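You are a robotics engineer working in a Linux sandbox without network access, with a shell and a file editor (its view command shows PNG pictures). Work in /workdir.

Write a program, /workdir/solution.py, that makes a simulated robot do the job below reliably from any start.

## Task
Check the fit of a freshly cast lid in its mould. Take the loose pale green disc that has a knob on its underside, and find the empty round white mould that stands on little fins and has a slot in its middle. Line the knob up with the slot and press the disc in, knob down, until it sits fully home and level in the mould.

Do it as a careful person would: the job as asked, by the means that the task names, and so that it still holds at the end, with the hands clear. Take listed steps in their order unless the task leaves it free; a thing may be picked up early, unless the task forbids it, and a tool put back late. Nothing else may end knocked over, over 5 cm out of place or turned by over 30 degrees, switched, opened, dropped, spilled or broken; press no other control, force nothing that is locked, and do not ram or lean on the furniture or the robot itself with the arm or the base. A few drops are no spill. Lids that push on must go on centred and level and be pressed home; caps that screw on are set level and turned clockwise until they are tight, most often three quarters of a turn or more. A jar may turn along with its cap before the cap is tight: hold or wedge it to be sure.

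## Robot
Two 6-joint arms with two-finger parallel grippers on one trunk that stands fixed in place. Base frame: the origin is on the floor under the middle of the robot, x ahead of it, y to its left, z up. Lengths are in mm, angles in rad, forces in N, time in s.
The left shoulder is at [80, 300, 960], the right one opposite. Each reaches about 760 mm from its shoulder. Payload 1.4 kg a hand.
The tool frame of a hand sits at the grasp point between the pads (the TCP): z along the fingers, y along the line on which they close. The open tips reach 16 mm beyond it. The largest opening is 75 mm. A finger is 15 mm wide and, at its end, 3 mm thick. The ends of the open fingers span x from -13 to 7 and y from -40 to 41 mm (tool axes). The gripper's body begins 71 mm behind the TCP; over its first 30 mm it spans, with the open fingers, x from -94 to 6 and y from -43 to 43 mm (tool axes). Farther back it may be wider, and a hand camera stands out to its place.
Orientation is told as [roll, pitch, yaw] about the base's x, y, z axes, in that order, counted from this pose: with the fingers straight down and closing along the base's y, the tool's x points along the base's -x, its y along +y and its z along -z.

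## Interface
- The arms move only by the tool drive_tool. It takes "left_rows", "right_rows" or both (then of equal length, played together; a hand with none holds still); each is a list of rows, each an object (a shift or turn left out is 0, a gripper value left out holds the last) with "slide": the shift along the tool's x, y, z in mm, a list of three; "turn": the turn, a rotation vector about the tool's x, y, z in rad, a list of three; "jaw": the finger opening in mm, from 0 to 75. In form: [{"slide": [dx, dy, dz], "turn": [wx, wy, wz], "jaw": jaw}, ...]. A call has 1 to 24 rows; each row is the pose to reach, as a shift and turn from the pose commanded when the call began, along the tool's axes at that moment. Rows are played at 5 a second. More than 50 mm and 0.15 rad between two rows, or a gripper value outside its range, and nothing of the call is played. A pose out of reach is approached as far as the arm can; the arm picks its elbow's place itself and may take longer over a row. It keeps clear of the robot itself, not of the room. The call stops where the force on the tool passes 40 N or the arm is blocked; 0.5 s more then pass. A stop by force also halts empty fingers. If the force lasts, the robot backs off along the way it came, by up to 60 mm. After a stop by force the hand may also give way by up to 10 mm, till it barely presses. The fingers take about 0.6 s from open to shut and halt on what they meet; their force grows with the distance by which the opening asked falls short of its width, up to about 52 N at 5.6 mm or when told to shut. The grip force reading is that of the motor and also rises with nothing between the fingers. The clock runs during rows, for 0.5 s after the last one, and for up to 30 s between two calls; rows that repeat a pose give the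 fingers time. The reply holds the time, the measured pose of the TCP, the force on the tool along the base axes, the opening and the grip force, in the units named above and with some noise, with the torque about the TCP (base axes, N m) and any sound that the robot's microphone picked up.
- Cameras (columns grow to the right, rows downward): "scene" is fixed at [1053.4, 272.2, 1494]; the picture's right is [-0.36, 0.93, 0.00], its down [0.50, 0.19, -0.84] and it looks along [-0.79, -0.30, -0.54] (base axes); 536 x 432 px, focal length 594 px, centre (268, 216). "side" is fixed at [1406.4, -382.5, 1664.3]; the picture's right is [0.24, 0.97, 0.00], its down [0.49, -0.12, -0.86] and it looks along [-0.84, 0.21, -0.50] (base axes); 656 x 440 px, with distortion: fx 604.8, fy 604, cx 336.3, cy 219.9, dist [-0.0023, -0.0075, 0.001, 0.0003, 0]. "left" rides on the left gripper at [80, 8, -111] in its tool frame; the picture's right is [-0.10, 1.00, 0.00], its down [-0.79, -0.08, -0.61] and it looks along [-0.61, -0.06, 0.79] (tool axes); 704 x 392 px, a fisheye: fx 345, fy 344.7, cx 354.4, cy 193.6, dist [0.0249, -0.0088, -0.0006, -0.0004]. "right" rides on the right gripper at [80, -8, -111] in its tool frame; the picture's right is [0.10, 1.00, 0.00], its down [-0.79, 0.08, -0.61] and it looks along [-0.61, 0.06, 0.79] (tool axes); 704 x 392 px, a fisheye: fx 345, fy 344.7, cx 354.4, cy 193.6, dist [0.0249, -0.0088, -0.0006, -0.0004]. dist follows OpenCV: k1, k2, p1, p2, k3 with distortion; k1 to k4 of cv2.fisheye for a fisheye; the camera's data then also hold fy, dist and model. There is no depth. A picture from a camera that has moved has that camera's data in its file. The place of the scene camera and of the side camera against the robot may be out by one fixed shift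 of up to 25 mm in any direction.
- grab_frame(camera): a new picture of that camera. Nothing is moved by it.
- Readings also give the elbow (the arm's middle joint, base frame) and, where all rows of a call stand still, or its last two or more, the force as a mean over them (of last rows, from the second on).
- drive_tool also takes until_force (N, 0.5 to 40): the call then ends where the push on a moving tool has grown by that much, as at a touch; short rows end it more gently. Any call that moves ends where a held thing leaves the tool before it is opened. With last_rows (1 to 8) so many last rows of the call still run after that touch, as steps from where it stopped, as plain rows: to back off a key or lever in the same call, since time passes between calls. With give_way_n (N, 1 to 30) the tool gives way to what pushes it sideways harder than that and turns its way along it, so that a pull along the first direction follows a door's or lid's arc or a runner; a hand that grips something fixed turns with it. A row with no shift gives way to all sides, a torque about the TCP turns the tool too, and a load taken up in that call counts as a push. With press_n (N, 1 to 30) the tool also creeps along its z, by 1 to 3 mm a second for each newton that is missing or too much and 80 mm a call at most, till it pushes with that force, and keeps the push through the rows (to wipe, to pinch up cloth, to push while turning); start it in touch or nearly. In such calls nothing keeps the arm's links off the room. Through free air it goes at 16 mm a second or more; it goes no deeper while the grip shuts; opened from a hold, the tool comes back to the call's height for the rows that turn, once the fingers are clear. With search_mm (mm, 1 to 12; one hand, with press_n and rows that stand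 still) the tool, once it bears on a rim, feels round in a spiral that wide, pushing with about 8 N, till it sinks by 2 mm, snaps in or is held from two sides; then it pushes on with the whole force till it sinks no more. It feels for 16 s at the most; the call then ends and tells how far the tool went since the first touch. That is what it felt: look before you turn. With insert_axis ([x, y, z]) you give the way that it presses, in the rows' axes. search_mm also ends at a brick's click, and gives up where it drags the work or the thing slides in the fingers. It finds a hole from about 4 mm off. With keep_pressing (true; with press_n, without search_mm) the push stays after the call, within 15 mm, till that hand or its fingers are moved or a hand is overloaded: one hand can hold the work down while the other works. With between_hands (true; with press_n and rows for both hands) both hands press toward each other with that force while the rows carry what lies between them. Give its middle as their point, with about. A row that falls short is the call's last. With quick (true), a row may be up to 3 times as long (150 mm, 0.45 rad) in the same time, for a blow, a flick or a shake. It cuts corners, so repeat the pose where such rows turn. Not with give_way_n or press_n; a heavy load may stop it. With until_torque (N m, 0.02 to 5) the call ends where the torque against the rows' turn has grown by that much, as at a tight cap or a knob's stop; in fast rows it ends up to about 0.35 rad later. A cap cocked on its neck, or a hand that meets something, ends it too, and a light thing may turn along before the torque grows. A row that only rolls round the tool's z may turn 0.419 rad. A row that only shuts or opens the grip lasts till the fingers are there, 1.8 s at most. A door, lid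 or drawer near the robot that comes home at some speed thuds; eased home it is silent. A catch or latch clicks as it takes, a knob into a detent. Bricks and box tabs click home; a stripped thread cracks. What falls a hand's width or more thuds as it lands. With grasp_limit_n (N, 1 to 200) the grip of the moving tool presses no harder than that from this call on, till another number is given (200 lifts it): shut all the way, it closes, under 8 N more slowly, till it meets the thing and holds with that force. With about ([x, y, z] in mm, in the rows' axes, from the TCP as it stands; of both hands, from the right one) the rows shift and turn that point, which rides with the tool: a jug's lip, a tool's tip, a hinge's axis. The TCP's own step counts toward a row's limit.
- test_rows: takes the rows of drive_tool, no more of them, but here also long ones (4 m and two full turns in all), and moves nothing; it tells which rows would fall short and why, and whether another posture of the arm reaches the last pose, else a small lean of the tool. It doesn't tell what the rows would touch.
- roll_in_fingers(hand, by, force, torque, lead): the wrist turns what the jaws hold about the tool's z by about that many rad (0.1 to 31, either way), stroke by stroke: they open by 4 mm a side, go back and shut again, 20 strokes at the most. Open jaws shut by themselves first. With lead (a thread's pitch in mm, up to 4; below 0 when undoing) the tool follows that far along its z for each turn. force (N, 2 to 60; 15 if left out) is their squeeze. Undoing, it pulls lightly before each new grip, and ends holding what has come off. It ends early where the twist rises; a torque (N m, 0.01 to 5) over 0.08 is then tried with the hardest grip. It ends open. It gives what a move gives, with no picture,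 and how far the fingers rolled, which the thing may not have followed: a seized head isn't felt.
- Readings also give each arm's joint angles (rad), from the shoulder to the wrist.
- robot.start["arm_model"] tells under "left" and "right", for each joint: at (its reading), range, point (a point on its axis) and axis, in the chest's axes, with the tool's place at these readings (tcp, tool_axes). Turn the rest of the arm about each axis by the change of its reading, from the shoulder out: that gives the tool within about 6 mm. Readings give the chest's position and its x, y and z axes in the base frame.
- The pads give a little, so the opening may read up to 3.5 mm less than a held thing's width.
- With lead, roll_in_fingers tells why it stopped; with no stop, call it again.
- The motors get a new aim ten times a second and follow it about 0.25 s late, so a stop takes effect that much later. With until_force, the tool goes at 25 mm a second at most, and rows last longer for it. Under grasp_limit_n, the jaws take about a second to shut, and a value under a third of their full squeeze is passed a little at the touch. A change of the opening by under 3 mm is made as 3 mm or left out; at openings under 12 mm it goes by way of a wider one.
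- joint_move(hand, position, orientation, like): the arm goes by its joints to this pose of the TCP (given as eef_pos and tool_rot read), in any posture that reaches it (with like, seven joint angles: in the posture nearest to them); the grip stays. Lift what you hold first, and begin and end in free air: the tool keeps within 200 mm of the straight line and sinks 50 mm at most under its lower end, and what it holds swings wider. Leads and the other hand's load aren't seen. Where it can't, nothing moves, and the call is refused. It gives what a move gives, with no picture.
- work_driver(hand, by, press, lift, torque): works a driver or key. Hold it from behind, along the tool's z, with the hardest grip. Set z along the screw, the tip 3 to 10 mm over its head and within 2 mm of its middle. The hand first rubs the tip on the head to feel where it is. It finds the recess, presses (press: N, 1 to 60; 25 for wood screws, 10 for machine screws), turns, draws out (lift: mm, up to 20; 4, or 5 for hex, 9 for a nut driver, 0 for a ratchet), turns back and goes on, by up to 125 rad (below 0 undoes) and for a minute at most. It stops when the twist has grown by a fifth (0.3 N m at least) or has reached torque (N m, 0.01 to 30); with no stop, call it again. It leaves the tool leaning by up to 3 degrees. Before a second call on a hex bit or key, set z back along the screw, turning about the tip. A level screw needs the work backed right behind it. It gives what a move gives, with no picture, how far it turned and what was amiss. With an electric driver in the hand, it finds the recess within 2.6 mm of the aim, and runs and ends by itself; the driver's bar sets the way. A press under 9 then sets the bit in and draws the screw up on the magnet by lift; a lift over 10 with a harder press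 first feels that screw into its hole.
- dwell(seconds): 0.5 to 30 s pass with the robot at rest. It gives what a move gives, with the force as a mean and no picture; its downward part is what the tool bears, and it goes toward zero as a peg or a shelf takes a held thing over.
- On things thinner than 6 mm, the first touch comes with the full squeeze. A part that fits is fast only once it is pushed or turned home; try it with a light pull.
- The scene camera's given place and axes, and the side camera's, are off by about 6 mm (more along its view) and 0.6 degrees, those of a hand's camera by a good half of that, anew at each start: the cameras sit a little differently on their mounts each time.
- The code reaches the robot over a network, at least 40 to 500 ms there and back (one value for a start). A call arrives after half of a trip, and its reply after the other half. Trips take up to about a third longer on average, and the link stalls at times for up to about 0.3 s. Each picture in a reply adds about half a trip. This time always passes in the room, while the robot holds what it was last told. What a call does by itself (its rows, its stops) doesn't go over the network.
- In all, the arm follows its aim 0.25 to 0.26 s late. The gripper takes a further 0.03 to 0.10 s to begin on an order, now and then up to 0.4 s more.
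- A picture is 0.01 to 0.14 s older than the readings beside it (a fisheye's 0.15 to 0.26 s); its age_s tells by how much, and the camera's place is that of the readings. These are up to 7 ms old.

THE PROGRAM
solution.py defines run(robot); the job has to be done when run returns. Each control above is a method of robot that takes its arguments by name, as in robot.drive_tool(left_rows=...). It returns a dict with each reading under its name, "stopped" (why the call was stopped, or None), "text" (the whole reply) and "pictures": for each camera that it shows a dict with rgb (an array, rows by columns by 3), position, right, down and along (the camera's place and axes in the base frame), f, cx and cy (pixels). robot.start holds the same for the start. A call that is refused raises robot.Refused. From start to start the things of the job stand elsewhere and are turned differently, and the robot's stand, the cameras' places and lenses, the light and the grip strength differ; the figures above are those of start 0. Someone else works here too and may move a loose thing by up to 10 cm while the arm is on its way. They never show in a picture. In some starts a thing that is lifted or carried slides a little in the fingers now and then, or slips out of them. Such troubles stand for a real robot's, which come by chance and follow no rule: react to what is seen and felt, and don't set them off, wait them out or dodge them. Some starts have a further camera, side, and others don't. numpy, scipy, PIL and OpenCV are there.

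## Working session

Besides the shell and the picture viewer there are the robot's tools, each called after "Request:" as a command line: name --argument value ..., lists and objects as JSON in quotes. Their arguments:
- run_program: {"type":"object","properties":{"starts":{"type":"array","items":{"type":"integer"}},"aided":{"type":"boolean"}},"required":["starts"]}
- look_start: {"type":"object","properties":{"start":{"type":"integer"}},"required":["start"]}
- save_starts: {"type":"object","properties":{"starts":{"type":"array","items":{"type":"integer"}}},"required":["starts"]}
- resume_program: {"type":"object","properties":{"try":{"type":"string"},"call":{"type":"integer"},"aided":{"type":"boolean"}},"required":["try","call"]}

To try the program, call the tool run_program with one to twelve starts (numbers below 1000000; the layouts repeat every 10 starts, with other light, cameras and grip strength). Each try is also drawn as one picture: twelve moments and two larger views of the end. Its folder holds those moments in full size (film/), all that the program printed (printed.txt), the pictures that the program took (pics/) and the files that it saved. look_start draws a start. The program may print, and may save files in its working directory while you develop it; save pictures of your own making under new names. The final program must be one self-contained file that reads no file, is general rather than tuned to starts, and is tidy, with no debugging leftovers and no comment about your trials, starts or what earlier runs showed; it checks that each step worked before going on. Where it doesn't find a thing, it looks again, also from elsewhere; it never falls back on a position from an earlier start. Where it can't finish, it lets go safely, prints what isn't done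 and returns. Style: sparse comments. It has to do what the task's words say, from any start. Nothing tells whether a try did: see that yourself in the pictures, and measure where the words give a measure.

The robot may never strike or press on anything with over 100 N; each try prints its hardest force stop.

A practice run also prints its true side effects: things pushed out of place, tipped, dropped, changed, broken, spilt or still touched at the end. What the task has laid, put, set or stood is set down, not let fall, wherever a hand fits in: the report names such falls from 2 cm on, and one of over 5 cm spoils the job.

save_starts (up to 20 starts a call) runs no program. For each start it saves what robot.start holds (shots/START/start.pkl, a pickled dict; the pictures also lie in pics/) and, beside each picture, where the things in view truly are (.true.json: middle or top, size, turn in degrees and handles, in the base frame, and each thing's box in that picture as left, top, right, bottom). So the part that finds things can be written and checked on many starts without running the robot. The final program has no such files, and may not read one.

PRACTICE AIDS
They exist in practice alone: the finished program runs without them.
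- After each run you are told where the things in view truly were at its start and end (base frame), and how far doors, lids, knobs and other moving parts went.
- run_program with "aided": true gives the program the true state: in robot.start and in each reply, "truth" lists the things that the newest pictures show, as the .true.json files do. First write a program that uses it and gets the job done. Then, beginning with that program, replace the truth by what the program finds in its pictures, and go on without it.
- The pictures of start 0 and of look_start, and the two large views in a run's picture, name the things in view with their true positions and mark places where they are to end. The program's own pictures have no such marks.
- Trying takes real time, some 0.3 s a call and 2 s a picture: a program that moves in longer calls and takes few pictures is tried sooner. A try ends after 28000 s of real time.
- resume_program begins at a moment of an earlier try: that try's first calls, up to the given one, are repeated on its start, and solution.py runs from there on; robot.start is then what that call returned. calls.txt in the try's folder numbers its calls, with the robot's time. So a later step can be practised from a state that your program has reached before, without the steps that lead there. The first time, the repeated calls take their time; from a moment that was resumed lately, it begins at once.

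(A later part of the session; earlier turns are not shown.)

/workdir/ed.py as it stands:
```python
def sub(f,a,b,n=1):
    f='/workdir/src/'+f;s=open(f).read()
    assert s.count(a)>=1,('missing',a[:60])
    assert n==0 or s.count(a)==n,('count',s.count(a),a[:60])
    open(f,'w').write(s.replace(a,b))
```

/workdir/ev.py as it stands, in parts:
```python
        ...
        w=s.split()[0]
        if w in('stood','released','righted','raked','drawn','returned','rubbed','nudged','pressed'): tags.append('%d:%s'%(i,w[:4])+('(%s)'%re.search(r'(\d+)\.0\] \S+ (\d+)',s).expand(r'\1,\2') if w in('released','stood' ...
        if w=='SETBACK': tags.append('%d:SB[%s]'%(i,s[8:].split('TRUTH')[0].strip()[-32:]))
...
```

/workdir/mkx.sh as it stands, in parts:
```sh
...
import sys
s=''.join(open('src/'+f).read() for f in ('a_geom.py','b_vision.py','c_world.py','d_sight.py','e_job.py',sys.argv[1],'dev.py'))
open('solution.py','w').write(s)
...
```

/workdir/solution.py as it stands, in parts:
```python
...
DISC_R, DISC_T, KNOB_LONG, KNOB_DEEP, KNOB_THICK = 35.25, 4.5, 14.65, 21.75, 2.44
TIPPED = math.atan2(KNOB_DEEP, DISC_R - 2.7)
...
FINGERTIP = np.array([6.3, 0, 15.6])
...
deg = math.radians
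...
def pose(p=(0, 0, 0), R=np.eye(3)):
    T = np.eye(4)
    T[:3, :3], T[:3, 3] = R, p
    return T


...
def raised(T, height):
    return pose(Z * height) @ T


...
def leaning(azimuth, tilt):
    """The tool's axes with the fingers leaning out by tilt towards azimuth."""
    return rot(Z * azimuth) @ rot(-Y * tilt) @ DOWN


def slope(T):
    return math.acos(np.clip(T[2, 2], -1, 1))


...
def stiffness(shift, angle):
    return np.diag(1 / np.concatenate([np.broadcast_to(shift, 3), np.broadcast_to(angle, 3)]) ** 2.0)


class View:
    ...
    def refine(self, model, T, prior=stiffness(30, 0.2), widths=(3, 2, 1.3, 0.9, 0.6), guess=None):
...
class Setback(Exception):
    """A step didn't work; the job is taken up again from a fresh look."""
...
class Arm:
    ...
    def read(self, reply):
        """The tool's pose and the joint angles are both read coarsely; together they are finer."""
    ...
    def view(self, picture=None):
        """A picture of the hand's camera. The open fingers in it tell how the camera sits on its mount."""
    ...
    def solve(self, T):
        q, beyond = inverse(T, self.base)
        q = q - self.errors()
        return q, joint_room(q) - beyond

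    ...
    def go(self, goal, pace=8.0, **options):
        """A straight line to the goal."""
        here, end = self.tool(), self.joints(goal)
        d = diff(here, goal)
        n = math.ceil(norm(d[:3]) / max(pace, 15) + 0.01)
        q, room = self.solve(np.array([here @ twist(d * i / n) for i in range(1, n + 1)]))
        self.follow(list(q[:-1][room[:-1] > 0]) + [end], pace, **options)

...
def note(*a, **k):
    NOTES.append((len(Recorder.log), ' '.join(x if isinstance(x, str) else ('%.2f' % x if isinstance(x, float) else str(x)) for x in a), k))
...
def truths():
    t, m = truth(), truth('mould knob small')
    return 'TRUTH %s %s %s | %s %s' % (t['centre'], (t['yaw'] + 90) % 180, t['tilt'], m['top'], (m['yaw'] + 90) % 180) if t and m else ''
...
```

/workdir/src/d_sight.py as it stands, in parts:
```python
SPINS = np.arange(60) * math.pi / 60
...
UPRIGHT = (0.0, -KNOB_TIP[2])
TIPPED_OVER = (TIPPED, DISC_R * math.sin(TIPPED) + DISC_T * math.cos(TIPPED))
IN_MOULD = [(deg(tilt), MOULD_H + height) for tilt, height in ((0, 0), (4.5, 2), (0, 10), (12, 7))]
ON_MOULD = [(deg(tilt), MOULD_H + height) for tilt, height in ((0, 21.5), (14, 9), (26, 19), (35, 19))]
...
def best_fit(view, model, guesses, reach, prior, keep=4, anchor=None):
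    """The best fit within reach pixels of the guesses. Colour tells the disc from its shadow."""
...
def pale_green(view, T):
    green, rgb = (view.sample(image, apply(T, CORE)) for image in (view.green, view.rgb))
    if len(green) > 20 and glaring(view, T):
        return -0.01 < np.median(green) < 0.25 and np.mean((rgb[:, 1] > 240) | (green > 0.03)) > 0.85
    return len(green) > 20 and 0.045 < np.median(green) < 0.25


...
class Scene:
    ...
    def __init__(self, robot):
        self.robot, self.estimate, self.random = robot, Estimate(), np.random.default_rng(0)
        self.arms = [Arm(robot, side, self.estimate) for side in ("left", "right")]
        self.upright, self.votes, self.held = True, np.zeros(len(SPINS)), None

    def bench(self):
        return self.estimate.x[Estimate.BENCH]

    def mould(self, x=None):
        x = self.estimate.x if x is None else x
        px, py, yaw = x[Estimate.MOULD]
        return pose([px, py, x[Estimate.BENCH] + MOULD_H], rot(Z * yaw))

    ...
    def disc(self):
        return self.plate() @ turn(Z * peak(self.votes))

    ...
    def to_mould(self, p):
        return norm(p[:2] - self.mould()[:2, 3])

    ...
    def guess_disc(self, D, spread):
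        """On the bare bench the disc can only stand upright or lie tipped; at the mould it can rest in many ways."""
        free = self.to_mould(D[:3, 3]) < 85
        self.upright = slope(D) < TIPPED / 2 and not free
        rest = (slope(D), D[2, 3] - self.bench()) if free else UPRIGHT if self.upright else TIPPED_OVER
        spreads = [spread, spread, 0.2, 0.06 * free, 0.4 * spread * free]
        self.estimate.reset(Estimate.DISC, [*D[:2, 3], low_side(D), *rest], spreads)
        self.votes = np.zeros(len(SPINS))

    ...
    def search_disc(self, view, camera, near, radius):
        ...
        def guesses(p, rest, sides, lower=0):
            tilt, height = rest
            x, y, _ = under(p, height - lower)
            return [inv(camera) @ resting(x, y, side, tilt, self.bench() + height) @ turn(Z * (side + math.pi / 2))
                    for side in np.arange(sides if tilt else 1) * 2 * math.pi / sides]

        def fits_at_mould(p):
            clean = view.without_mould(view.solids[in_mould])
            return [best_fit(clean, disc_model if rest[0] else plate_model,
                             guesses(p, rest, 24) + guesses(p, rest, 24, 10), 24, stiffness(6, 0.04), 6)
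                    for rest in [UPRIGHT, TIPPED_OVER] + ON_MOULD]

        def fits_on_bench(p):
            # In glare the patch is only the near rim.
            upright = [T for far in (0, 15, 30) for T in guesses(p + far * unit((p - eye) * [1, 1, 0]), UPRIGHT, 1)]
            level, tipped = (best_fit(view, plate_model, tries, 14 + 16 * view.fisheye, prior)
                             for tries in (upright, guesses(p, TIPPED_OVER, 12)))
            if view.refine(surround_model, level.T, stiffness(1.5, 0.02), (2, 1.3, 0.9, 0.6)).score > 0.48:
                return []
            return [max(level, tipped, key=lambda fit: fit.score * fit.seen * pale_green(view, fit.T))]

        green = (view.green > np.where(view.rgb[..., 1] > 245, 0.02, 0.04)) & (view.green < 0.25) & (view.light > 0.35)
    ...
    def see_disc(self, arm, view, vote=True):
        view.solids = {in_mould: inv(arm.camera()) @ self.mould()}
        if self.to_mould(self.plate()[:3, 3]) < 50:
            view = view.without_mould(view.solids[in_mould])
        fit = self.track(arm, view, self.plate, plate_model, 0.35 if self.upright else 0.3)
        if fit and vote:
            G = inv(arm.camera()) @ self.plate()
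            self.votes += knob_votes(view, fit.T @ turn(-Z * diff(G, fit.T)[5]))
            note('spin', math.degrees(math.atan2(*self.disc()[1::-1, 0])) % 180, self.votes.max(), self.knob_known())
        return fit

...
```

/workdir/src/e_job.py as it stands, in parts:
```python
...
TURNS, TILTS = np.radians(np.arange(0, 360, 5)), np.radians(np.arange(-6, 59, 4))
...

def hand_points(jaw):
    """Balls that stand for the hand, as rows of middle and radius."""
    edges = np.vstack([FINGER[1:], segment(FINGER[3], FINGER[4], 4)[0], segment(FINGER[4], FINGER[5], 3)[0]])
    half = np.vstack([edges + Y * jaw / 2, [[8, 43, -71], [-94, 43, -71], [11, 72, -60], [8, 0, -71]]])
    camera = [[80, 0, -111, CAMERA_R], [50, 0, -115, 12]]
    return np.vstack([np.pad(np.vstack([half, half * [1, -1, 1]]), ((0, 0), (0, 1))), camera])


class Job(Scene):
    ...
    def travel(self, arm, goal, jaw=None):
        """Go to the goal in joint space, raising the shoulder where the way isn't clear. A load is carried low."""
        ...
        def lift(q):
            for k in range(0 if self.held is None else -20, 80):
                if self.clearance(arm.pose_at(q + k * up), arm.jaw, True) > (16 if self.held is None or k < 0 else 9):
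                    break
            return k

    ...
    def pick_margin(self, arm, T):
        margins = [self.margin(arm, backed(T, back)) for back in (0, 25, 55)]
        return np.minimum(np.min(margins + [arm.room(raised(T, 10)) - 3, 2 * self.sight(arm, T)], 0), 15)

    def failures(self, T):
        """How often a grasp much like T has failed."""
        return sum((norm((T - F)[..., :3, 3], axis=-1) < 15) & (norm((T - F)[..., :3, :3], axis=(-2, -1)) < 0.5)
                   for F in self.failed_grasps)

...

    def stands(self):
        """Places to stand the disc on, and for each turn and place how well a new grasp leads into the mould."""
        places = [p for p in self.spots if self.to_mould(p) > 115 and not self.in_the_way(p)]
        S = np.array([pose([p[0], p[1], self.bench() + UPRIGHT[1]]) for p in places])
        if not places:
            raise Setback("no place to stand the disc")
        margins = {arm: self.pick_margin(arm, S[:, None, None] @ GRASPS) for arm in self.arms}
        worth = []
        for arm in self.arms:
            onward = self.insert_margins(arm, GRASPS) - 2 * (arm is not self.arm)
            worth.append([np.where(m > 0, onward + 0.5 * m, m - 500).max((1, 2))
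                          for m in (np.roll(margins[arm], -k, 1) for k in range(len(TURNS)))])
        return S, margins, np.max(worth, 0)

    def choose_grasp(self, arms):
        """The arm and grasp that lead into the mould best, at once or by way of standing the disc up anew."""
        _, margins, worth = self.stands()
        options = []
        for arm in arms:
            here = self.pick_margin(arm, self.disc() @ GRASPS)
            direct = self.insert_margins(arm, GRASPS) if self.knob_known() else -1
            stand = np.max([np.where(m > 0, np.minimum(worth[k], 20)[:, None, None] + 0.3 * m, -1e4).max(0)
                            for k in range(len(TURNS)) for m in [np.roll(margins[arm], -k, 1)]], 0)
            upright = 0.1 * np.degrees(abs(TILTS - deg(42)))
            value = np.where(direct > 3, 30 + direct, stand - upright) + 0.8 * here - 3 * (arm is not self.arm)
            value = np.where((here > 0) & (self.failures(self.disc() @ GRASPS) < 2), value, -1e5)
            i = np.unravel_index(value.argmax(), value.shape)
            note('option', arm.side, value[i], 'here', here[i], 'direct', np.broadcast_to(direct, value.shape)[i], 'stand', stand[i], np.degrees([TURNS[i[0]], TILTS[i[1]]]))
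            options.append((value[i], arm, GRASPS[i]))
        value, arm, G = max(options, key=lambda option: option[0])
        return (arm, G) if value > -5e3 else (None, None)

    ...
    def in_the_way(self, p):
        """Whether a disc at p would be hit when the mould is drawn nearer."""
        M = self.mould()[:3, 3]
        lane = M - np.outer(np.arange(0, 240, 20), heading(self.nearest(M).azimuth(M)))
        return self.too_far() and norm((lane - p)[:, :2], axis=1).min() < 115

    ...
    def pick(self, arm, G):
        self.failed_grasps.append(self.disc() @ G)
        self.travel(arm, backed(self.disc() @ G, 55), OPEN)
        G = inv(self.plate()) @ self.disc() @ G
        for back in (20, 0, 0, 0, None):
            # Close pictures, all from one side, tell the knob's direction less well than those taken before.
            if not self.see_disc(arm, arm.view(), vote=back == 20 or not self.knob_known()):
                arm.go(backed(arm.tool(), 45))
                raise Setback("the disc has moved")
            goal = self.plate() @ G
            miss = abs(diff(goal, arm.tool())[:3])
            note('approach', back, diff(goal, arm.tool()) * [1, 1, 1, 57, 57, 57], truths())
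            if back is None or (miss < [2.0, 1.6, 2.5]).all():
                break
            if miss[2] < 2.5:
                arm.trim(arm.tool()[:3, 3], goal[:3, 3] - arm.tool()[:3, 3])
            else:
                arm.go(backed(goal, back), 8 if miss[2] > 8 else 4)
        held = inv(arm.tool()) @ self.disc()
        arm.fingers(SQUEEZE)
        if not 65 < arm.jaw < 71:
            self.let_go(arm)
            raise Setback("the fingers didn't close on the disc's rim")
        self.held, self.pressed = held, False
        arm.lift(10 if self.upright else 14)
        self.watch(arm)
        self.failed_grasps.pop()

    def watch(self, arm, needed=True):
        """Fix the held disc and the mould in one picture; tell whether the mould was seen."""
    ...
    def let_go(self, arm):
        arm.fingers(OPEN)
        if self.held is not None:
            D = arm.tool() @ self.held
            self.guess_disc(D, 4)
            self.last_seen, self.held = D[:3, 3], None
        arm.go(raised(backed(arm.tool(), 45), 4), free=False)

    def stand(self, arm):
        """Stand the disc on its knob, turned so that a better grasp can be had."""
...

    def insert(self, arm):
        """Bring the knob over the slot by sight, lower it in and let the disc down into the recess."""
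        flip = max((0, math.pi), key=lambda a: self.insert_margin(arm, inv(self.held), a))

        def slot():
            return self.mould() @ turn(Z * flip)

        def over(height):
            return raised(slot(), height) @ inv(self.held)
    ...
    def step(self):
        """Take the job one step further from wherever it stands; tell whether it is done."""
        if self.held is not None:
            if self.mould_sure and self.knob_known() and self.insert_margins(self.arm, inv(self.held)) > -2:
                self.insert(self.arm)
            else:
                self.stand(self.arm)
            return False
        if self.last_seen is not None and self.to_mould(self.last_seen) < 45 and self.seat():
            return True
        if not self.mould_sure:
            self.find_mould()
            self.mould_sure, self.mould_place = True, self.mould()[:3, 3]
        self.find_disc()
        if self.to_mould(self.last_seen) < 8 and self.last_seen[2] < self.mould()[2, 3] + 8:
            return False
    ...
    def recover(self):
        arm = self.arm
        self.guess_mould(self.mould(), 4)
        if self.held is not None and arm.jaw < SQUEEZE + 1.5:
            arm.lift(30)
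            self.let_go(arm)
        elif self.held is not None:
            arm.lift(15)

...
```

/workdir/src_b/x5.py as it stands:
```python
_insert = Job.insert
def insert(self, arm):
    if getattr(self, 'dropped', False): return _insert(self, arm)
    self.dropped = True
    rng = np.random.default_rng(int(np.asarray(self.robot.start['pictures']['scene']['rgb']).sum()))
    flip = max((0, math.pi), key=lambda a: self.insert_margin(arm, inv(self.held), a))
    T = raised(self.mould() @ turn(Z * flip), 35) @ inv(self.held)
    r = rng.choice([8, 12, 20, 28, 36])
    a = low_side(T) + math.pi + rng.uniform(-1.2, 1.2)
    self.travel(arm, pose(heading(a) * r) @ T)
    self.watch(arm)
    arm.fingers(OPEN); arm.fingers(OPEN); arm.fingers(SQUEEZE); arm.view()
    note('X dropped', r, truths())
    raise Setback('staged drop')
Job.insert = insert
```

Request:
run_program --starts '[440,441,442,443,444,445,446,447,448,449]' --aided true

```text
start 440: the program ran to its end; ended at 214 s after 125 calls; force stops 0; side effects: none; picture: runs/038_start440/film.png
truly, at the start (base frame, mm): knobbed disc casting middle [475.0, -160.0, 913.0], turned 179.0 degrees; mould knob small top [546.0, 5.0, 930.0], turned 124.0 degrees; ink pad middle [649.0, 305.0, 907.0], turned -90.0 degrees; mould drawer middle [553.0, 190.0, 775.0], slid to 0.0 (shut 0.0, open 360.0); thank-you card middle [655.0, 175.0, 900.0], turned -96.0 degrees; small finned lid mould middle [546.0, 5.0, 917.0], turned 124.0 degrees; gift box lid middle [675.0, 460.0, 910.0], turned -87.0 degrees; finishing drawer middle [553.0, -390.0, 775.0], slid to 0.0 (shut 0.0, open 360.0); ink pad lid middle [722.0, 305.0, 903.0], turned to 180.0 degrees (shut 0.0, open 180.0)
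truly, at the end (base frame, mm): knobbed disc casting middle [547.0, 5.0, 922.0], turned 127.0 degrees; mould knob small top [546.0, 5.0, 930.0], turned 125.0 degrees; mould drawer middle [553.0, 190.0, 775.0], slid to 0.0 (shut 0.0, open 360.0); finishing drawer middle [553.0, -390.0, 775.0], slid to 0.0 (shut 0.0, open 360.0); ink pad middle [649.0, 305.0, 907.0], turned -90.0 degrees; small finned lid mould middle [546.0, 5.0, 917.0], turned 125.0 degrees; thank-you card middle [655.0, 175.0, 900.0], turned -96.0 degrees
truly, parts that move: mould drawer slides from 0 (shut) to 360 (open) mm: 0 at the start, 0 to 0 on the way, 0 at the end; finishing drawer slides from 0 (shut) to 360 (open) mm: 0 at the start, 0 to 0 on the way, 0 at the end; ink pad lid turns from 0 (shut) to 180 (open) degrees: 180 at the start, 180 to 180 on the way, 180 at the end; fourth pin of the small stand slides from -10 (shut) to 15 (open) mm: 0 at the start, 0 to 0 on the way, 0 at the end; large candle wick turns from -85 (shut) to 68 (open) degrees: 0 at the start, 0 to 0 on the way, 0 at the end; first pin of the small stand slides from -10 (shut) to 15 (open) mm: 0 at the start, 0 to 0 on the way, 0 at the end
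Setback: staged drop
The disc sits home and level in the mould.

start 441: the program ran to its end; ended at 1425 s after 476 calls; force stops 0; side effects: none; picture: runs/038_start441/film.png
truly, at the start (base frame, mm): knobbed disc casting middle [636.0, -148.0, 913.0], turned -138.0 degrees; mould knob small top [552.0, 138.0, 930.0], turned 171.0 degrees; small finned lid mould middle [552.0, 138.0, 917.0], turned 171.0 degrees; mould drawer middle [553.0, 290.0, 775.0], slid to 0.0 (shut 0.0, open 360.0); thank-you card middle [655.0, 275.0, 900.0], turned -96.0 degrees; ink pad middle [649.0, 405.0, 907.0], turned -90.0 degrees; vibrator switch middle [625.0, -570.0, 929.0], turned to -0.0 degrees (shut 0.0, open 50.0); vibration dial middle [627.0, -622.0, 934.0], turned to 0.0 degrees (shut 0.0, open 120.0); finishing drawer middle [553.0, -290.0, 775.0], slid to 0.0 (shut 0.0, open 360.0); ink pad lid middle [722.0, 405.0, 903.0], turned to 180.0 degrees (shut 0.0, open 180.0)
truly, at the end (base frame, mm): knobbed disc casting middle [494.0, 57.0, 913.0], turned 134.0 degrees; mould knob small top [552.0, 138.0, 930.0], turned 171.0 degrees; small finned lid mould middle [552.0, 138.0, 917.0], turned 171.0 degrees; mould drawer middle [553.0, 290.0, 775.0], slid to 0.0 (shut 0.0, open 360.0); finishing drawer middle [553.0, -290.0, 775.0], slid to 0.0 (shut 0.0, open 360.0); thank-you card middle [655.0, 275.0, 900.0], turned -96.0 degrees; ink pad middle [649.0, 405.0, 907.0], turned -90.0 degrees
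truly, parts that move: mould drawer slides from 0 (shut) to 360 (open) mm: 0 at the start, 0 to 0 on the way, 0 at the end; vibrator switch turns from 0 (shut) to 50 (open) degrees: -0 at the start, -0 to -0 on the way, -0 at the end; vibration dial turns from 0 (shut) to 120 (open) degrees: 0 at the start, 0 to 0 on the way, 0 at the end; finishing drawer slides from 0 (shut) to 360 (open) mm: 0 at the start, 0 to 0 on the way, 0 at the end; ink pad lid turns from 0 (shut) to 180 (open) degrees: 180 at the start, 180 to 180 on the way, 180 at the end; vibrating plate slides from -2 (shut) to 5 (open) mm: 0 at the start, 0 to 0 on the way, 0 at the end; small candle wick turns from -85 (shut) to 68 (open) degrees: 0 at the start, 0 to 0 on the way, 0 at the end; first pin of the small stand slides from -10 (shut) to 15 (open) mm: 0 at the start, 0 to 0 on the way, 0 at the end
Setback: staged drop
Setback: the disc isn't to be seen
Setback: the disc isn't to be seen
Setback: the disc isn't to be seen
Setback: the disc isn't to be seen
Setback: the disc isn't to be seen
Setback: the disc isn't to be seen
Setback: the disc isn't to be seen
Not done: the disc isn't home in the mould.

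start 442: the program ran to its end; ended at 299 s after 141 calls; force stops 0; side effects: none; picture: runs/038_start442/film.png
truly, at the start (base frame, mm): knobbed disc casting middle [587.0, -129.0, 913.0], turned -143.0 degrees; mould knob small top [583.0, 43.0, 930.0], turned -64.0 degrees; vibrator switch middle [625.0, -570.0, 929.0], turned to -0.0 degrees (shut 0.0, open 50.0); ink pad middle [649.0, 405.0, 907.0], turned -90.0 degrees; mould drawer middle [553.0, 290.0, 775.0], slid to 0.0 (shut 0.0, open 360.0)
truly, at the end (base frame, mm): knobbed disc casting middle [583.0, 44.0, 922.0], turned -58.0 degrees; mould knob small top [582.0, 43.0, 930.0], turned -60.0 degrees; mould drawer middle [553.0, 290.0, 775.0], slid to 0.0 (shut 0.0, open 360.0); finishing drawer middle [553.0, -290.0, 775.0], slid to 0.0 (shut 0.0, open 360.0); thank-you card middle [655.0, 275.0, 900.0], turned -96.0 degrees; ink pad middle [649.0, 405.0, 907.0], turned -90.0 degrees; small finned lid mould middle [582.0, 43.0, 917.0], turned -60.0 degrees
truly, parts that move: vibrator switch turns from 0 (shut) to 50 (open) degrees: -0 at the start, -0 to -0 on the way, -0 at the end; mould drawer slides from 0 (shut) to 360 (open) mm: 0 at the start, 0 to 0 on the way, 0 at the end; finishing drawer slides from 0 (shut) to 360 (open) mm: 0 at the start, 0 to 0 on the way, 0 at the end; ink pad lid turns from 0 (shut) to 180 (open) degrees: 180 at the start, 180 to 180 on the way, 180 at the end; vibrating plate slides from -2 (shut) to 5 (open) mm: 0 at the start, 0 to 0 on the way, 0 at the end; small candle wick turns from -85 (shut) to 68 (open) degrees: 0 at the start, 0 to 0 on the way, 0 at the end; first pin of the small stand slides from -10 (shut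) to 15 (open) mm: 0 at the start, 0 to 0 on the way, 0 at the end; large candle wick turns from -85 (shut) to 68 (open) degrees: 0 at the start, 0 to 0 on the way, 0 at the end
Setback: staged drop
The disc sits home and level in the mould.

start 443: the program ran to its end; ended at 534 s after 213 calls; force stops 0; side effects: none; picture: runs/038_start443/film.png
truly, at the start (base frame, mm): knobbed disc casting middle [561.0, -104.0, 913.0], turned -34.0 degrees; mould knob small top [677.0, 41.0, 930.0], turned -175.0 degrees; finishing drawer middle [703.0, -390.0, 775.0], slid to 0.0 (shut 0.0, open 360.0); mould drawer middle [703.0, 190.0, 775.0], slid to 0.0 (shut 0.0, open 360.0); small finned lid mould middle [677.0, 41.0, 917.0], turned -175.0 degrees; ink pad middle [799.0, 305.0, 907.0], turned -90.0 degrees; thank-you card middle [805.0, 175.0, 900.0], turned -96.0 degrees
truly, at the end (base frame, mm): knobbed disc casting middle [670.0, 46.0, 922.0], turned 3.0 degrees; mould knob small top [671.0, 45.0, 930.0], turned -176.0 degrees
truly, parts that move: finishing drawer slides from 0 (shut) to 360 (open) mm: 0 at the start, 0 to 0 on the way, 0 at the end; mould drawer slides from 0 (shut) to 360 (open) mm: 0 at the start, 0 to 0 on the way, 0 at the end; small candle wick turns from -85 (shut) to 68 (open) degrees: 0 at the start, 0 to 0 on the way, 0 at the end; ink pad lid turns from 0 (shut) to 180 (open) degrees: 180 at the start, 180 to 180 on the way, 180 at the end
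Setback: the left arm was stopped: stopped in row 7 (left hand): the held thing left the tool; the commanded pose is now the measured one
The disc sits home and level in the mould.

start 444: the program ran to its end; ended at 1385 s after 478 calls; force stops 0; side effects: none; picture: runs/038_start444/film.png
truly, at the start (base frame, mm): knobbed disc casting middle [544.0, -61.0, 913.0], turned -62.0 degrees; mould knob small top [593.0, 141.0, 930.0], turned -90.0 degrees; small finned lid mould middle [593.0, 141.0, 917.0], turned -90.0 degrees; mould drawer middle [553.0, 290.0, 775.0], slid to 0.0 (shut 0.0, open 360.0); thank-you card middle [655.0, 275.0, 900.0], turned -96.0 degrees; ink pad middle [649.0, 405.0, 907.0], turned -90.0 degrees; vibrator switch middle [625.0, -570.0, 929.0], turned to -0.0 degrees (shut 0.0, open 50.0); vibration dial middle [627.0, -622.0, 934.0], turned to 0.0 degrees (shut 0.0, open 120.0); finishing drawer middle [553.0, -290.0, 775.0], slid to 0.0 (shut 0.0, open 360.0); ink pad lid middle [722.0, 405.0, 903.0], turned to 180.0 degrees (shut 0.0, open 180.0)
truly, at the end (base frame, mm): knobbed disc casting middle [503.0, 111.0, 913.0], turned 47.0 degrees; mould knob small top [593.0, 141.0, 930.0], turned -90.0 degrees; finishing drawer middle [553.0, -290.0, 775.0], slid to 0.0 (shut 0.0, open 360.0); small finned lid mould middle [593.0, 141.0, 917.0], turned -90.0 degrees; mould drawer middle [553.0, 290.0, 775.0], slid to 0.0 (shut 0.0, open 360.0); thank-you card middle [655.0, 275.0, 900.0], turned -96.0 degrees; ink pad middle [649.0, 405.0, 907.0], turned -90.0 degrees
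truly, parts that move: mould drawer slides from 0 (shut) to 360 (open) mm: 0 at the start, 0 to 0 on the way, 0 at the end; vibrator switch turns from 0 (shut) to 50 (open) degrees: -0 at the start, -0 to -0 on the way, -0 at the end; vibration dial turns from 0 (shut) to 120 (open) degrees: 0 at the start, 0 to 0 on the way, 0 at the end; finishing drawer slides from 0 (shut) to 360 (open) mm: 0 at the start, 0 to 0 on the way, 0 at the end; ink pad lid turns from 0 (shut) to 180 (open) degrees: 180 at the start, 180 to 180 on the way, 180 at the end; large candle wick turns from -85 (shut) to 68 (open) degrees: 0 at the start, 0 to 0 on the way, 0 at the end; small candle wick turns from -85 (shut) to 68 (open) degrees: 0 at the start, 0 to 0 on the way, 0 at the end; fourth pin of the small stand slides from -10 (shut) to 15 (open) mm: 0 at the start, 0 to 0 on the way, 0 at the end
Setback: staged drop
Setback: the disc isn't to be seen
Setback: the disc isn't to be seen
Setback: the disc isn't to be seen
Setback: the disc isn't to be seen
Setback: the disc isn't to be seen
Setback: the disc isn't to be seen
Setback: the disc isn't to be seen
Setback: the disc isn't to be seen
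Not done: the disc isn't home in the mould.

start 445: the program ran to its end; ended at 531 s after 225 calls; force stops 0; side effects: none; picture: runs/038_start445/film.png
truly, at the start (base frame, mm): knobbed disc casting middle [559.0, -280.0, 913.0], turned 172.0 degrees; mould knob small top [582.0, 148.0, 930.0], turned -22.0 degrees; finishing drawer middle [603.0, -340.0, 775.0], slid to 0.0 (shut 0.0, open 360.0); small finned lid mould middle [582.0, 148.0, 917.0], turned -22.0 degrees; mould drawer middle [603.0, 240.0, 775.0], slid to 0.0 (shut 0.0, open 360.0); ink pad middle [699.0, 355.0, 907.0], turned -90.0 degrees; thank-you card middle [705.0, 225.0, 900.0], turned -96.0 degrees
truly, at the end (base frame, mm): knobbed disc casting middle [582.0, 148.0, 922.0], turned -20.0 degrees; mould knob small top [582.0, 148.0, 930.0], turned -22.0 degrees; small finned lid mould middle [582.0, 148.0, 917.0], turned -22.0 degrees; finishing drawer middle [603.0, -340.0, 775.0], slid to 0.0 (shut 0.0, open 360.0); mould drawer middle [603.0, 240.0, 775.0], slid to 0.0 (shut 0.0, open 360.0)
truly, parts that move: finishing drawer slides from 0 (shut) to 360 (open) mm: 0 at the start, 0 to 0 on the way, 0 at the end; mould drawer slides from 0 (shut) to 360 (open) mm: 0 at the start, 0 to 0 on the way, 0 at the end; ink pad lid turns from 0 (shut) to 180 (open) degrees: 180 at the start, 180 to 180 on the way, 180 at the end; vibrator switch turns from 0 (shut) to 50 (open) degrees: -0 at the start, -0 to -0 on the way, -0 at the end; vibrating plate slides from -2 (shut) to 5 (open) mm: 0 at the start, 0 to 0 on the way, 0 at the end; vibration dial turns from 0 (shut) to 120 (open) degrees: 0 at the start, 0 to 0 on the way, 0 at the end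; large candle wick turns from -85 (shut) to 68 (open) degrees: 0 at the start, 0 to 0 on the way, 0 at the end; small stand spiral plate turns from -25 (shut) to 40 (open) degrees: 0 at the start, 0 to 0 on the way, 0 at the end
Setback: staged drop
The disc sits home and level in the mould.

start 446: the program ran to its end; ended at 213 s after 95 calls; force stops 0; side effects: none; picture: runs/038_start446/film.png
truly, at the start (base frame, mm): knobbed disc casting middle [498.0, -103.0, 913.0], turned -79.0 degrees; mould knob small top [598.0, 243.0, 930.0], turned -132.0 degrees; small finned lid mould middle [598.0, 243.0, 917.0], turned -132.0 degrees; mould drawer middle [603.0, 390.0, 775.0], slid to 0.0 (shut 0.0, open 360.0); finishing drawer middle [603.0, -190.0, 775.0], slid to 0.0 (shut 0.0, open 360.0); thank-you card middle [705.0, 375.0, 900.0], turned -96.0 degrees; vibrator switch middle [675.0, -470.0, 929.0], turned to -0.0 degrees (shut 0.0, open 50.0); vibration dial middle [677.0, -522.0, 934.0], turned to 0.0 degrees (shut 0.0, open 120.0); ink pad middle [699.0, 505.0, 907.0], turned -90.0 degrees
truly, at the end (base frame, mm): knobbed disc casting middle [599.0, 242.0, 922.0], turned 48.0 degrees; mould knob small top [598.0, 243.0, 930.0], turned -132.0 degrees; small finned lid mould middle [598.0, 243.0, 917.0], turned -132.0 degrees; finishing drawer middle [603.0, -190.0, 775.0], slid to 0.0 (shut 0.0, open 360.0); mould drawer middle [603.0, 390.0, 775.0], slid to 0.0 (shut 0.0, open 360.0)
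truly, parts that move: mould drawer slides from 0 (shut) to 360 (open) mm: 0 at the start, 0 to 0 on the way, 0 at the end; finishing drawer slides from 0 (shut) to 360 (open) mm: 0 at the start, 0 to 0 on the way, 0 at the end; vibrator switch turns from 0 (shut) to 50 (open) degrees: -0 at the start, -0 to -0 on the way, -0 at the end; vibration dial turns from 0 (shut) to 120 (open) degrees: 0 at the start, 0 to 0 on the way, 0 at the end; ink pad lid turns from 0 (shut) to 180 (open) degrees: 180 at the start, 180 to 180 on the way, 180 at the end; vibrating plate slides from -2 (shut) to 5 (open) mm: 0 at the start, 0 to 0 on the way, 0 at the end
Setback: staged drop
The disc sits home and level in the mould.

start 447: the program ran to its end; ended at 339 s after 125 calls; force stops 0; side effects: none; picture: runs/038_start447/film.png
truly, at the start (base frame, mm): knobbed disc casting middle [604.0, -153.0, 913.0], turned -155.0 degrees; mould knob small top [604.0, 35.0, 930.0], turned 145.0 degrees; finishing drawer middle [603.0, -340.0, 775.0], slid to 0.0 (shut 0.0, open 360.0); mould drawer middle [603.0, 240.0, 775.0], slid to 0.0 (shut 0.0, open 360.0); ink pad middle [699.0, 355.0, 907.0], turned -90.0 degrees; small finned lid mould middle [604.0, 35.0, 917.0], turned 145.0 degrees; thank-you card middle [705.0, 225.0, 900.0], turned -96.0 degrees
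truly, at the end (base frame, mm): knobbed disc casting middle [603.0, 35.0, 922.0], turned 146.0 degrees; mould knob small top [604.0, 35.0, 930.0], turned 145.0 degrees; finishing drawer middle [603.0, -340.0, 775.0], slid to 0.0 (shut 0.0, open 360.0); mould drawer middle [603.0, 240.0, 775.0], slid to 0.0 (shut 0.0, open 360.0); small finned lid mould middle [604.0, 35.0, 917.0], turned 145.0 degrees
truly, parts that move: finishing drawer slides from 0 (shut) to 360 (open) mm: 0 at the start, 0 to 0 on the way, 0 at the end; mould drawer slides from 0 (shut) to 360 (open) mm: 0 at the start, 0 to 0 on the way, 0 at the end; ink pad lid turns from 0 (shut) to 180 (open) degrees: 180 at the start, 180 to 180 on the way, 180 at the end; fourth pin of the small stand slides from -10 (shut) to 15 (open) mm: 0 at the start, 0 to 0 on the way, 0 at the end; vibrator switch turns from 0 (shut) to 50 (open) degrees: -0 at the start, -0 to -0 on the way, -0 at the end; vibrating plate slides from -2 (shut) to 5 (open) mm: 0 at the start, 0 to 0 on the way, 0 at the end; vibration dial turns from 0 (shut) to 120 (open) degrees: 0 at the start, 0 to 0 on the way, 0 at the end
Setback: the right arm was stopped: stopped in row 11 (right hand): the held thing left the tool; the commanded pose is now the measured one
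The disc sits home and level in the mould.

start 448: the program ran to its end; ended at 252 s after 109 calls; force stops 0; side effects: none; picture: runs/038_start448/film.png
truly, at the start (base frame, mm): knobbed disc casting middle [481.0, -140.0, 913.0], turned 106.0 degrees; mould knob small top [444.0, 51.0, 930.0], turned 73.0 degrees; small finned lid mould middle [444.0, 51.0, 917.0], turned 73.0 degrees; mould drawer middle [553.0, 240.0, 775.0], slid to 0.0 (shut 0.0, open 360.0); ink pad middle [649.0, 355.0, 907.0], turned -90.0 degrees; thank-you card middle [655.0, 225.0, 900.0], turned -96.0 degrees; ink pad lid middle [722.0, 355.0, 903.0], turned to 180.0 degrees (shut 0.0, open 180.0); finishing drawer middle [553.0, -340.0, 775.0], slid to 0.0 (shut 0.0, open 360.0); gift box lid middle [675.0, 510.0, 910.0], turned -87.0 degrees; vibrator switch middle [625.0, -620.0, 929.0], turned to -0.0 degrees (shut 0.0, open 50.0)
truly, at the end (base frame, mm): knobbed disc casting middle [444.0, 52.0, 922.0], turned 73.0 degrees; mould knob small top [444.0, 51.0, 930.0], turned 73.0 degrees; small finned lid mould middle [444.0, 51.0, 917.0], turned 73.0 degrees; mould drawer middle [553.0, 240.0, 775.0], slid to 0.0 (shut 0.0, open 360.0); ink pad middle [649.0, 355.0, 907.0], turned -90.0 degrees; finishing drawer middle [553.0, -340.0, 775.0], slid to 0.0 (shut 0.0, open 360.0); thank-you card middle [655.0, 225.0, 900.0], turned -96.0 degrees
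truly, parts that move: mould drawer slides from 0 (shut) to 360 (open) mm: 0 at the start, 0 to 0 on the way, 0 at the end; ink pad lid turns from 0 (shut) to 180 (open) degrees: 180 at the start, 180 to 180 on the way, 180 at the end; finishing drawer slides from 0 (shut) to 360 (open) mm: 0 at the start, 0 to 0 on the way, 0 at the end; vibrator switch turns from 0 (shut) to 50 (open) degrees: -0 at the start, -0 to -0 on the way, -0 at the end; large candle wick turns from -85 (shut) to 68 (open) degrees: 0 at the start, 0 to 0 on the way, 0 at the end; small candle wick turns from -85 (shut) to 68 (open) degrees: 0 at the start, 0 to 0 on the way, 0 at the end; fourth pin of the small stand slides from -10 (shut) to 15 (open) mm: 0 at the start, 0 to 0 on the way, 0 at the end
Setback: staged drop
The disc sits home and level in the mould.

start 449: the program ran to its end; ended at 566 s after 237 calls; force stops 0; side effects: none; picture: runs/038_start449/film.png
truly, at the start (base frame, mm): knobbed disc casting middle [553.0, -107.0, 913.0], turned 77.0 degrees; mould knob small top [728.0, 65.0, 930.0], turned 82.0 degrees; finishing drawer middle [703.0, -390.0, 775.0], slid to 0.0 (shut 0.0, open 360.0); mould drawer middle [703.0, 190.0, 775.0], slid to 0.0 (shut 0.0, open 360.0); ink pad middle [799.0, 305.0, 907.0], turned -90.0 degrees; small finned lid mould middle [728.0, 65.0, 917.0], turned 82.0 degrees; thank-you card middle [805.0, 175.0, 900.0], turned -96.0 degrees
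truly, at the end (base frame, mm): knobbed disc casting middle [724.0, 70.0, 922.0], turned 75.0 degrees; mould knob small top [725.0, 69.0, 930.0], turned 75.0 degrees
truly, parts that move: finishing drawer slides from 0 (shut) to 360 (open) mm: 0 at the start, 0 to 0 on the way, 0 at the end; mould drawer slides from 0 (shut) to 360 (open) mm: 0 at the start, 0 to 0 on the way, 0 at the end; small candle wick turns from -85 (shut) to 68 (open) degrees: 0 at the start, 0 to 0 on the way, 0 at the end; ink pad lid turns from 0 (shut) to 180 (open) degrees: 180 at the start, 180 to 180 on the way, 180 at the end; fourth pin of the small stand slides from -10 (shut) to 15 (open) mm: 0 at the start, 0 to 0 on the way, 0 at the end; small stand spiral plate turns from -25 (shut) to 40 (open) degrees: 0 at the start, 0 to 0 on the way, 0 at the end; large candle wick turns from -85 (shut) to 68 (open) degrees: 0 at the start, 0 to 0 on the way, 0 at the end
Setback: staged drop
The disc sits home and level in the mould.
```

```bash
cd /workdir && python3 ev.py 038; grep -hE "^[0-9]+ (X dropped)" runs/038*/notes.txt | cut -c1-160
```

```text
038_start440 126 rel 32 slid 34 side 43:SB[staged drop] 110:rele(924,4) 116:nudg 121:pres
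038_start441 477 rel 0 slid 6 side 47:stoo(913,0) 78:MOVED18/t88 80:MOVED56/t180 80:SB[staged drop] 137:SB[the disc isn't to be seen] 191:SB[the disc isn't to be seen] 250:SB[the disc isn't to be seen] 305:SB[the disc isn't to be seen] 359:SB[the disc isn't to be seen] 417:SB[the disc isn't to be seen] 475:SB[the disc isn't to be seen]
038_start442 142 rel 21 slid 24 side 43:SB[staged drop] 124:rele(922,0) 130:pres 137:pres
038_start443 214 rel 6 slid 16 side 20:MOVED68/t34 48:draw 86:stoo(913,0) 114:SB[ded pose is now the measured one] 128:MOVED14/t34 129:MOVED12/t34 131:rake 156:stoo(913,0) 196:rele(922,0) 202:pres 208:MOVED42/t0 210:retu
038_start444 479 rel 0 slid 6 side 14:MOVED58/t34 48:stoo(913,0) 78:MOVED19/t91 80:MOVED32/t180 80:SB[staged drop] 99:MOVED39/t180 101:rake 148:SB[the disc isn't to be seen] 195:SB[the disc isn't to be seen] 242:SB[the disc isn't to be seen] 289:SB[the disc isn't to be seen] 336:SB[the disc isn't to be seen] 383:SB[the disc isn't to be seen] 430:SB[the disc isn't to be seen] 477:SB[the disc isn't to be seen]
038_start445 226 rel 9 slid 24 side 44:stoo(913,0) 81:SB[staged drop] 109:MOVED8/t7 110:MOVED3/t37 111:righ 152:MOVED9/t34 153:stoo(913,34) 179:stoo(913,0) 216:rele(922,0) 222:pres
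038_start446 96 rel 0 slid 6 side 14:MOVED70/t34 50:stoo(913,0) 83:SB[staged drop] 92:pres
038_start447 126 rel 8 slid 14 side 37:SB[ded pose is now the measured one] 48:MOVED4/t13 49:MOVED14/t34 51:rake 76:stoo(913,0) 115:rele(922,0) 121:pres
038_start448 110 rel 9 slid 12 side 39:MOVED9/t34 41:SB[staged drop] 99:rele(922,0) 105:pres
038_start449 238 rel 7 slid 18 side 18:MOVED85/t34 47:draw 84:stoo(913,0) 120:SB[staged drop] 182:stoo(913,0) 218:rele(922,0) 224:pres 231:MOVED95/t0 234:retu
43 X dropped 36 TRUTH [517.0, -18.0, 948.0] 33.0 0 | [546.0, 5.0, 930.0] 34.0
80 X dropped 36 TRUTH [510.0, 102.0, 944.0] 72.0 88 | [552.0, 138.0, 930.0] 81.0
43 X dropped 8 TRUTH [579.0, 35.0, 943.0] 25.0 0 | [583.0, 43.0, 930.0] 26.0
80 X dropped 36 TRUTH [550.0, 113.0, 938.0] 99.0 91 | [593.0, 141.0, 930.0] 0.0
81 X dropped 28 TRUTH [569.0, 140.0, 943.0] 67.0 34 | [582.0, 148.0, 930.0] 68.0
83 X dropped 8 TRUTH [599.0, 242.0, 922.0] 138.0 0 | [598.0, 243.0, 930.0] 138.0
41 X dropped 20 TRUTH [433.0, 53.0, 942.0] 157.0 34 | [444.0, 51.0, 930.0] 163.0
120 X dropped 8 TRUTH [625.0, 96.0, 941.0] 171.0 24 | [634.0, 98.0, 930.0] 171.0
```

```bash
cd /workdir && rm -rf src_c && cp -r src src_c && python3 - <<'E'
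from ed import sub
sub('d_sight.py','''IN_MOULD = [''','''KNOB_UP = (0.0, DISC_T)
IN_MOULD = [''')
sub('d_sight.py','''        self.upright, self.votes, self.held = True, np.zeros(len(SPINS)), None
''','''        self.upright, self.votes, self.held = True, np.zeros(len(SPINS)), None
        self.fell, self.knob_up = False, False
''')
sub('d_sight.py','''        """On the bare bench the disc can only stand upright or lie tipped; at the mould it can rest in many ways."""
        free = self.to_mould(D[:3, 3]) < 85
        self.upright = slope(D) < TIPPED / 2 and not free
        rest = (slope(D), D[2, 3] - self.bench()) if free else UPRIGHT if self.upright else TIPPED_OVER
''','''        """On the bare bench the disc stands, lies tipped or has fallen knob up; at the mould it rests in many ways."""
        level, height = slope(D) < TIPPED / 2, D[2, 3] - self.bench()
        self.knob_up = self.fell and level and height < 14
        free = self.to_mould(D[:3, 3]) < 85 and not self.knob_up
        self.upright = level and not (free or self.knob_up)
        rest = (slope(D), height) if free else UPRIGHT if self.upright else KNOB_UP if self.knob_up else TIPPED_OVER
''')
sub('d_sight.py','''                    for rest in [UPRIGHT, TIPPED_OVER] + ON_MOULD]''','''                    for rest in [UPRIGHT, TIPPED_OVER] + ON_MOULD + [KNOB_UP] * self.fell]''')
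sub('d_sight.py','''            level, tipped = (best_fit(view, plate_model, tries, 14 + 16 * view.fisheye, prior)
                             for tries in (upright, guesses(p, TIPPED_OVER, 12)))
            if view.refine(surround_model, level.T, stiffness(1.5, 0.02), (2, 1.3, 0.9, 0.6)).score > 0.48:
                return []
            return [max(level, tipped, key=lambda fit: fit.score * fit.seen * pale_green(view, fit.T))]
''','''            fits = [best_fit(view, plate_model, tries, 14 + 16 * view.fisheye, prior)
                    for tries in [upright, guesses(p, TIPPED_OVER, 12)] + [guesses(p, KNOB_UP, 1)] * self.fell]
            if view.refine(surround_model, fits[0].T, stiffness(1.5, 0.02), (2, 1.3, 0.9, 0.6)).score > 0.48:
                return []
            return [max(fits, key=lambda fit: fit.score * fit.seen * pale_green(view, fit.T))]
''')
sub('e_job.py','''

def hand_points(jaw):''','''# The same for a disc that lies knob up, with the fingertips down on the bench.
LOW_GRASPS = np.array([pose(-Z * (DISC_T + 1), leaning(a, deg(50))) @ pose(-FINGERTIP) for a in TURNS])


def hand_points(jaw):''')
sub('e_job.py','''    def stands(self):
        """Places to stand the disc on, and for each turn and place how well a new grasp leads into the mould."""
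        places = [p for p in self.spots if self.to_mould(p) > 115 and not self.in_the_way(p)]
        S = np.array([pose([p[0], p[1], self.bench() + UPRIGHT[1]]) for p in places])
        if not places:
            raise Setback("no place to stand the disc")
''','''    def places(self, height):
        places = [p for p in self.spots if self.to_mould(p) > 115 and not self.in_the_way(p)]
        if not places:
            raise Setback("no place to stand the disc")
        return np.array([pose([p[0], p[1], self.bench() + height]) for p in places])

    def stands(self):
        """Places to stand the disc on, and for each turn and place how well a new grasp leads into the mould."""
        S = self.places(UPRIGHT[1])
''')
sub('e_job.py','''    def choose_grasp(self, arms):
        """The arm and grasp that lead into the mould best, at once or by way of standing the disc up anew."""
''','''    def choose_low_grasp(self, arms):
        T = self.disc() @ LOW_GRASPS
        values = np.array([self.pick_margin(arm, raised(T, 6)) * (self.failures(T) < 2)
                           * (1 - 0.3 * abs(arm.solve(T)[0][:, 4]) - 0.1 * (arm is not self.arm)) for arm in arms])
        k, i = np.unravel_index(values.argmax(), values.shape)
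        note('low option', values.max(1))
        return (arms[k], LOW_GRASPS[i]) if values[k, i] > 0 else (None, None)

    def choose_grasp(self, arms):
        """The arm and grasp that lead into the mould best, at once or by way of standing the disc up anew."""
        if self.knob_up:
            return self.choose_low_grasp(arms)
''')
sub('e_job.py','''        arm.lift(10 if self.upright else 14)
        self.watch(arm)
''','''        arm.lift(10 if self.upright else 14)
        if not self.knob_up:
            self.watch(arm)
''')
sub('e_job.py','''    def insert(self, arm):''','''    def turn_over(self, arm):
        """Set a disc that is held knob up on its edge, leaning so that it settles on its knob."""
        poses = np.array([pose(R=leaning(a, deg(-52))) @ pose(-FINGERTIP) for a in TURNS])
        poses = (self.places(DISC_R + 1)[:, None] @ poses).reshape(-1, 4, 4)
        way = norm(poses[:, :2, 3] - self.last_seen[:2], axis=1)
        T = poses[np.argmax(self.pick_margin(arm, poses) - way / 50)]
        note('edge', T[:3, 3], self.pick_margin(arm, T), arm.solve(T)[0], truths())
        self.travel(arm, raised(T, 12))
        arm.go(T, 3, free=False)
        note('on edge', arm.jaw, truths())
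        self.let_go(arm)
        note('turned', truths())

    def put_down(self, arm):
        self.turn_over(arm) if self.knob_up else self.stand(arm)

    def insert(self, arm):''')
sub('e_job.py','''                self.insert(self.arm)
            else:
                self.stand(self.arm)
''','''                self.insert(self.arm)
            else:
                self.put_down(self.arm)
''')
sub('e_job.py','''                if self.held is not None:
                    self.stand(self.arm)
''','''                if self.held is not None:
                    self.put_down(self.arm)
''')
sub('e_job.py','''            arm.lift(30)
            self.let_go(arm)
''','''            self.fell = True
            arm.lift(30)
            self.let_go(arm)
''')
sub('d_sight.py','''        if fit and vote:''','''        if fit and vote and not self.knob_up:''')
E
sed -i "s/'nudged','pressed')/'nudged','pressed','turned')/" ev.py
sed 's/r = rng.choice(\[8, 12, 20, 28, 36\])/r = rng.choice([36, 39, 42])/' src/x5.py > src/x12.py; sh mkx.sh x12.py; python3 -c "compile(open('solution.py').read(),'s','exec')"
```

```text
(no output)
```

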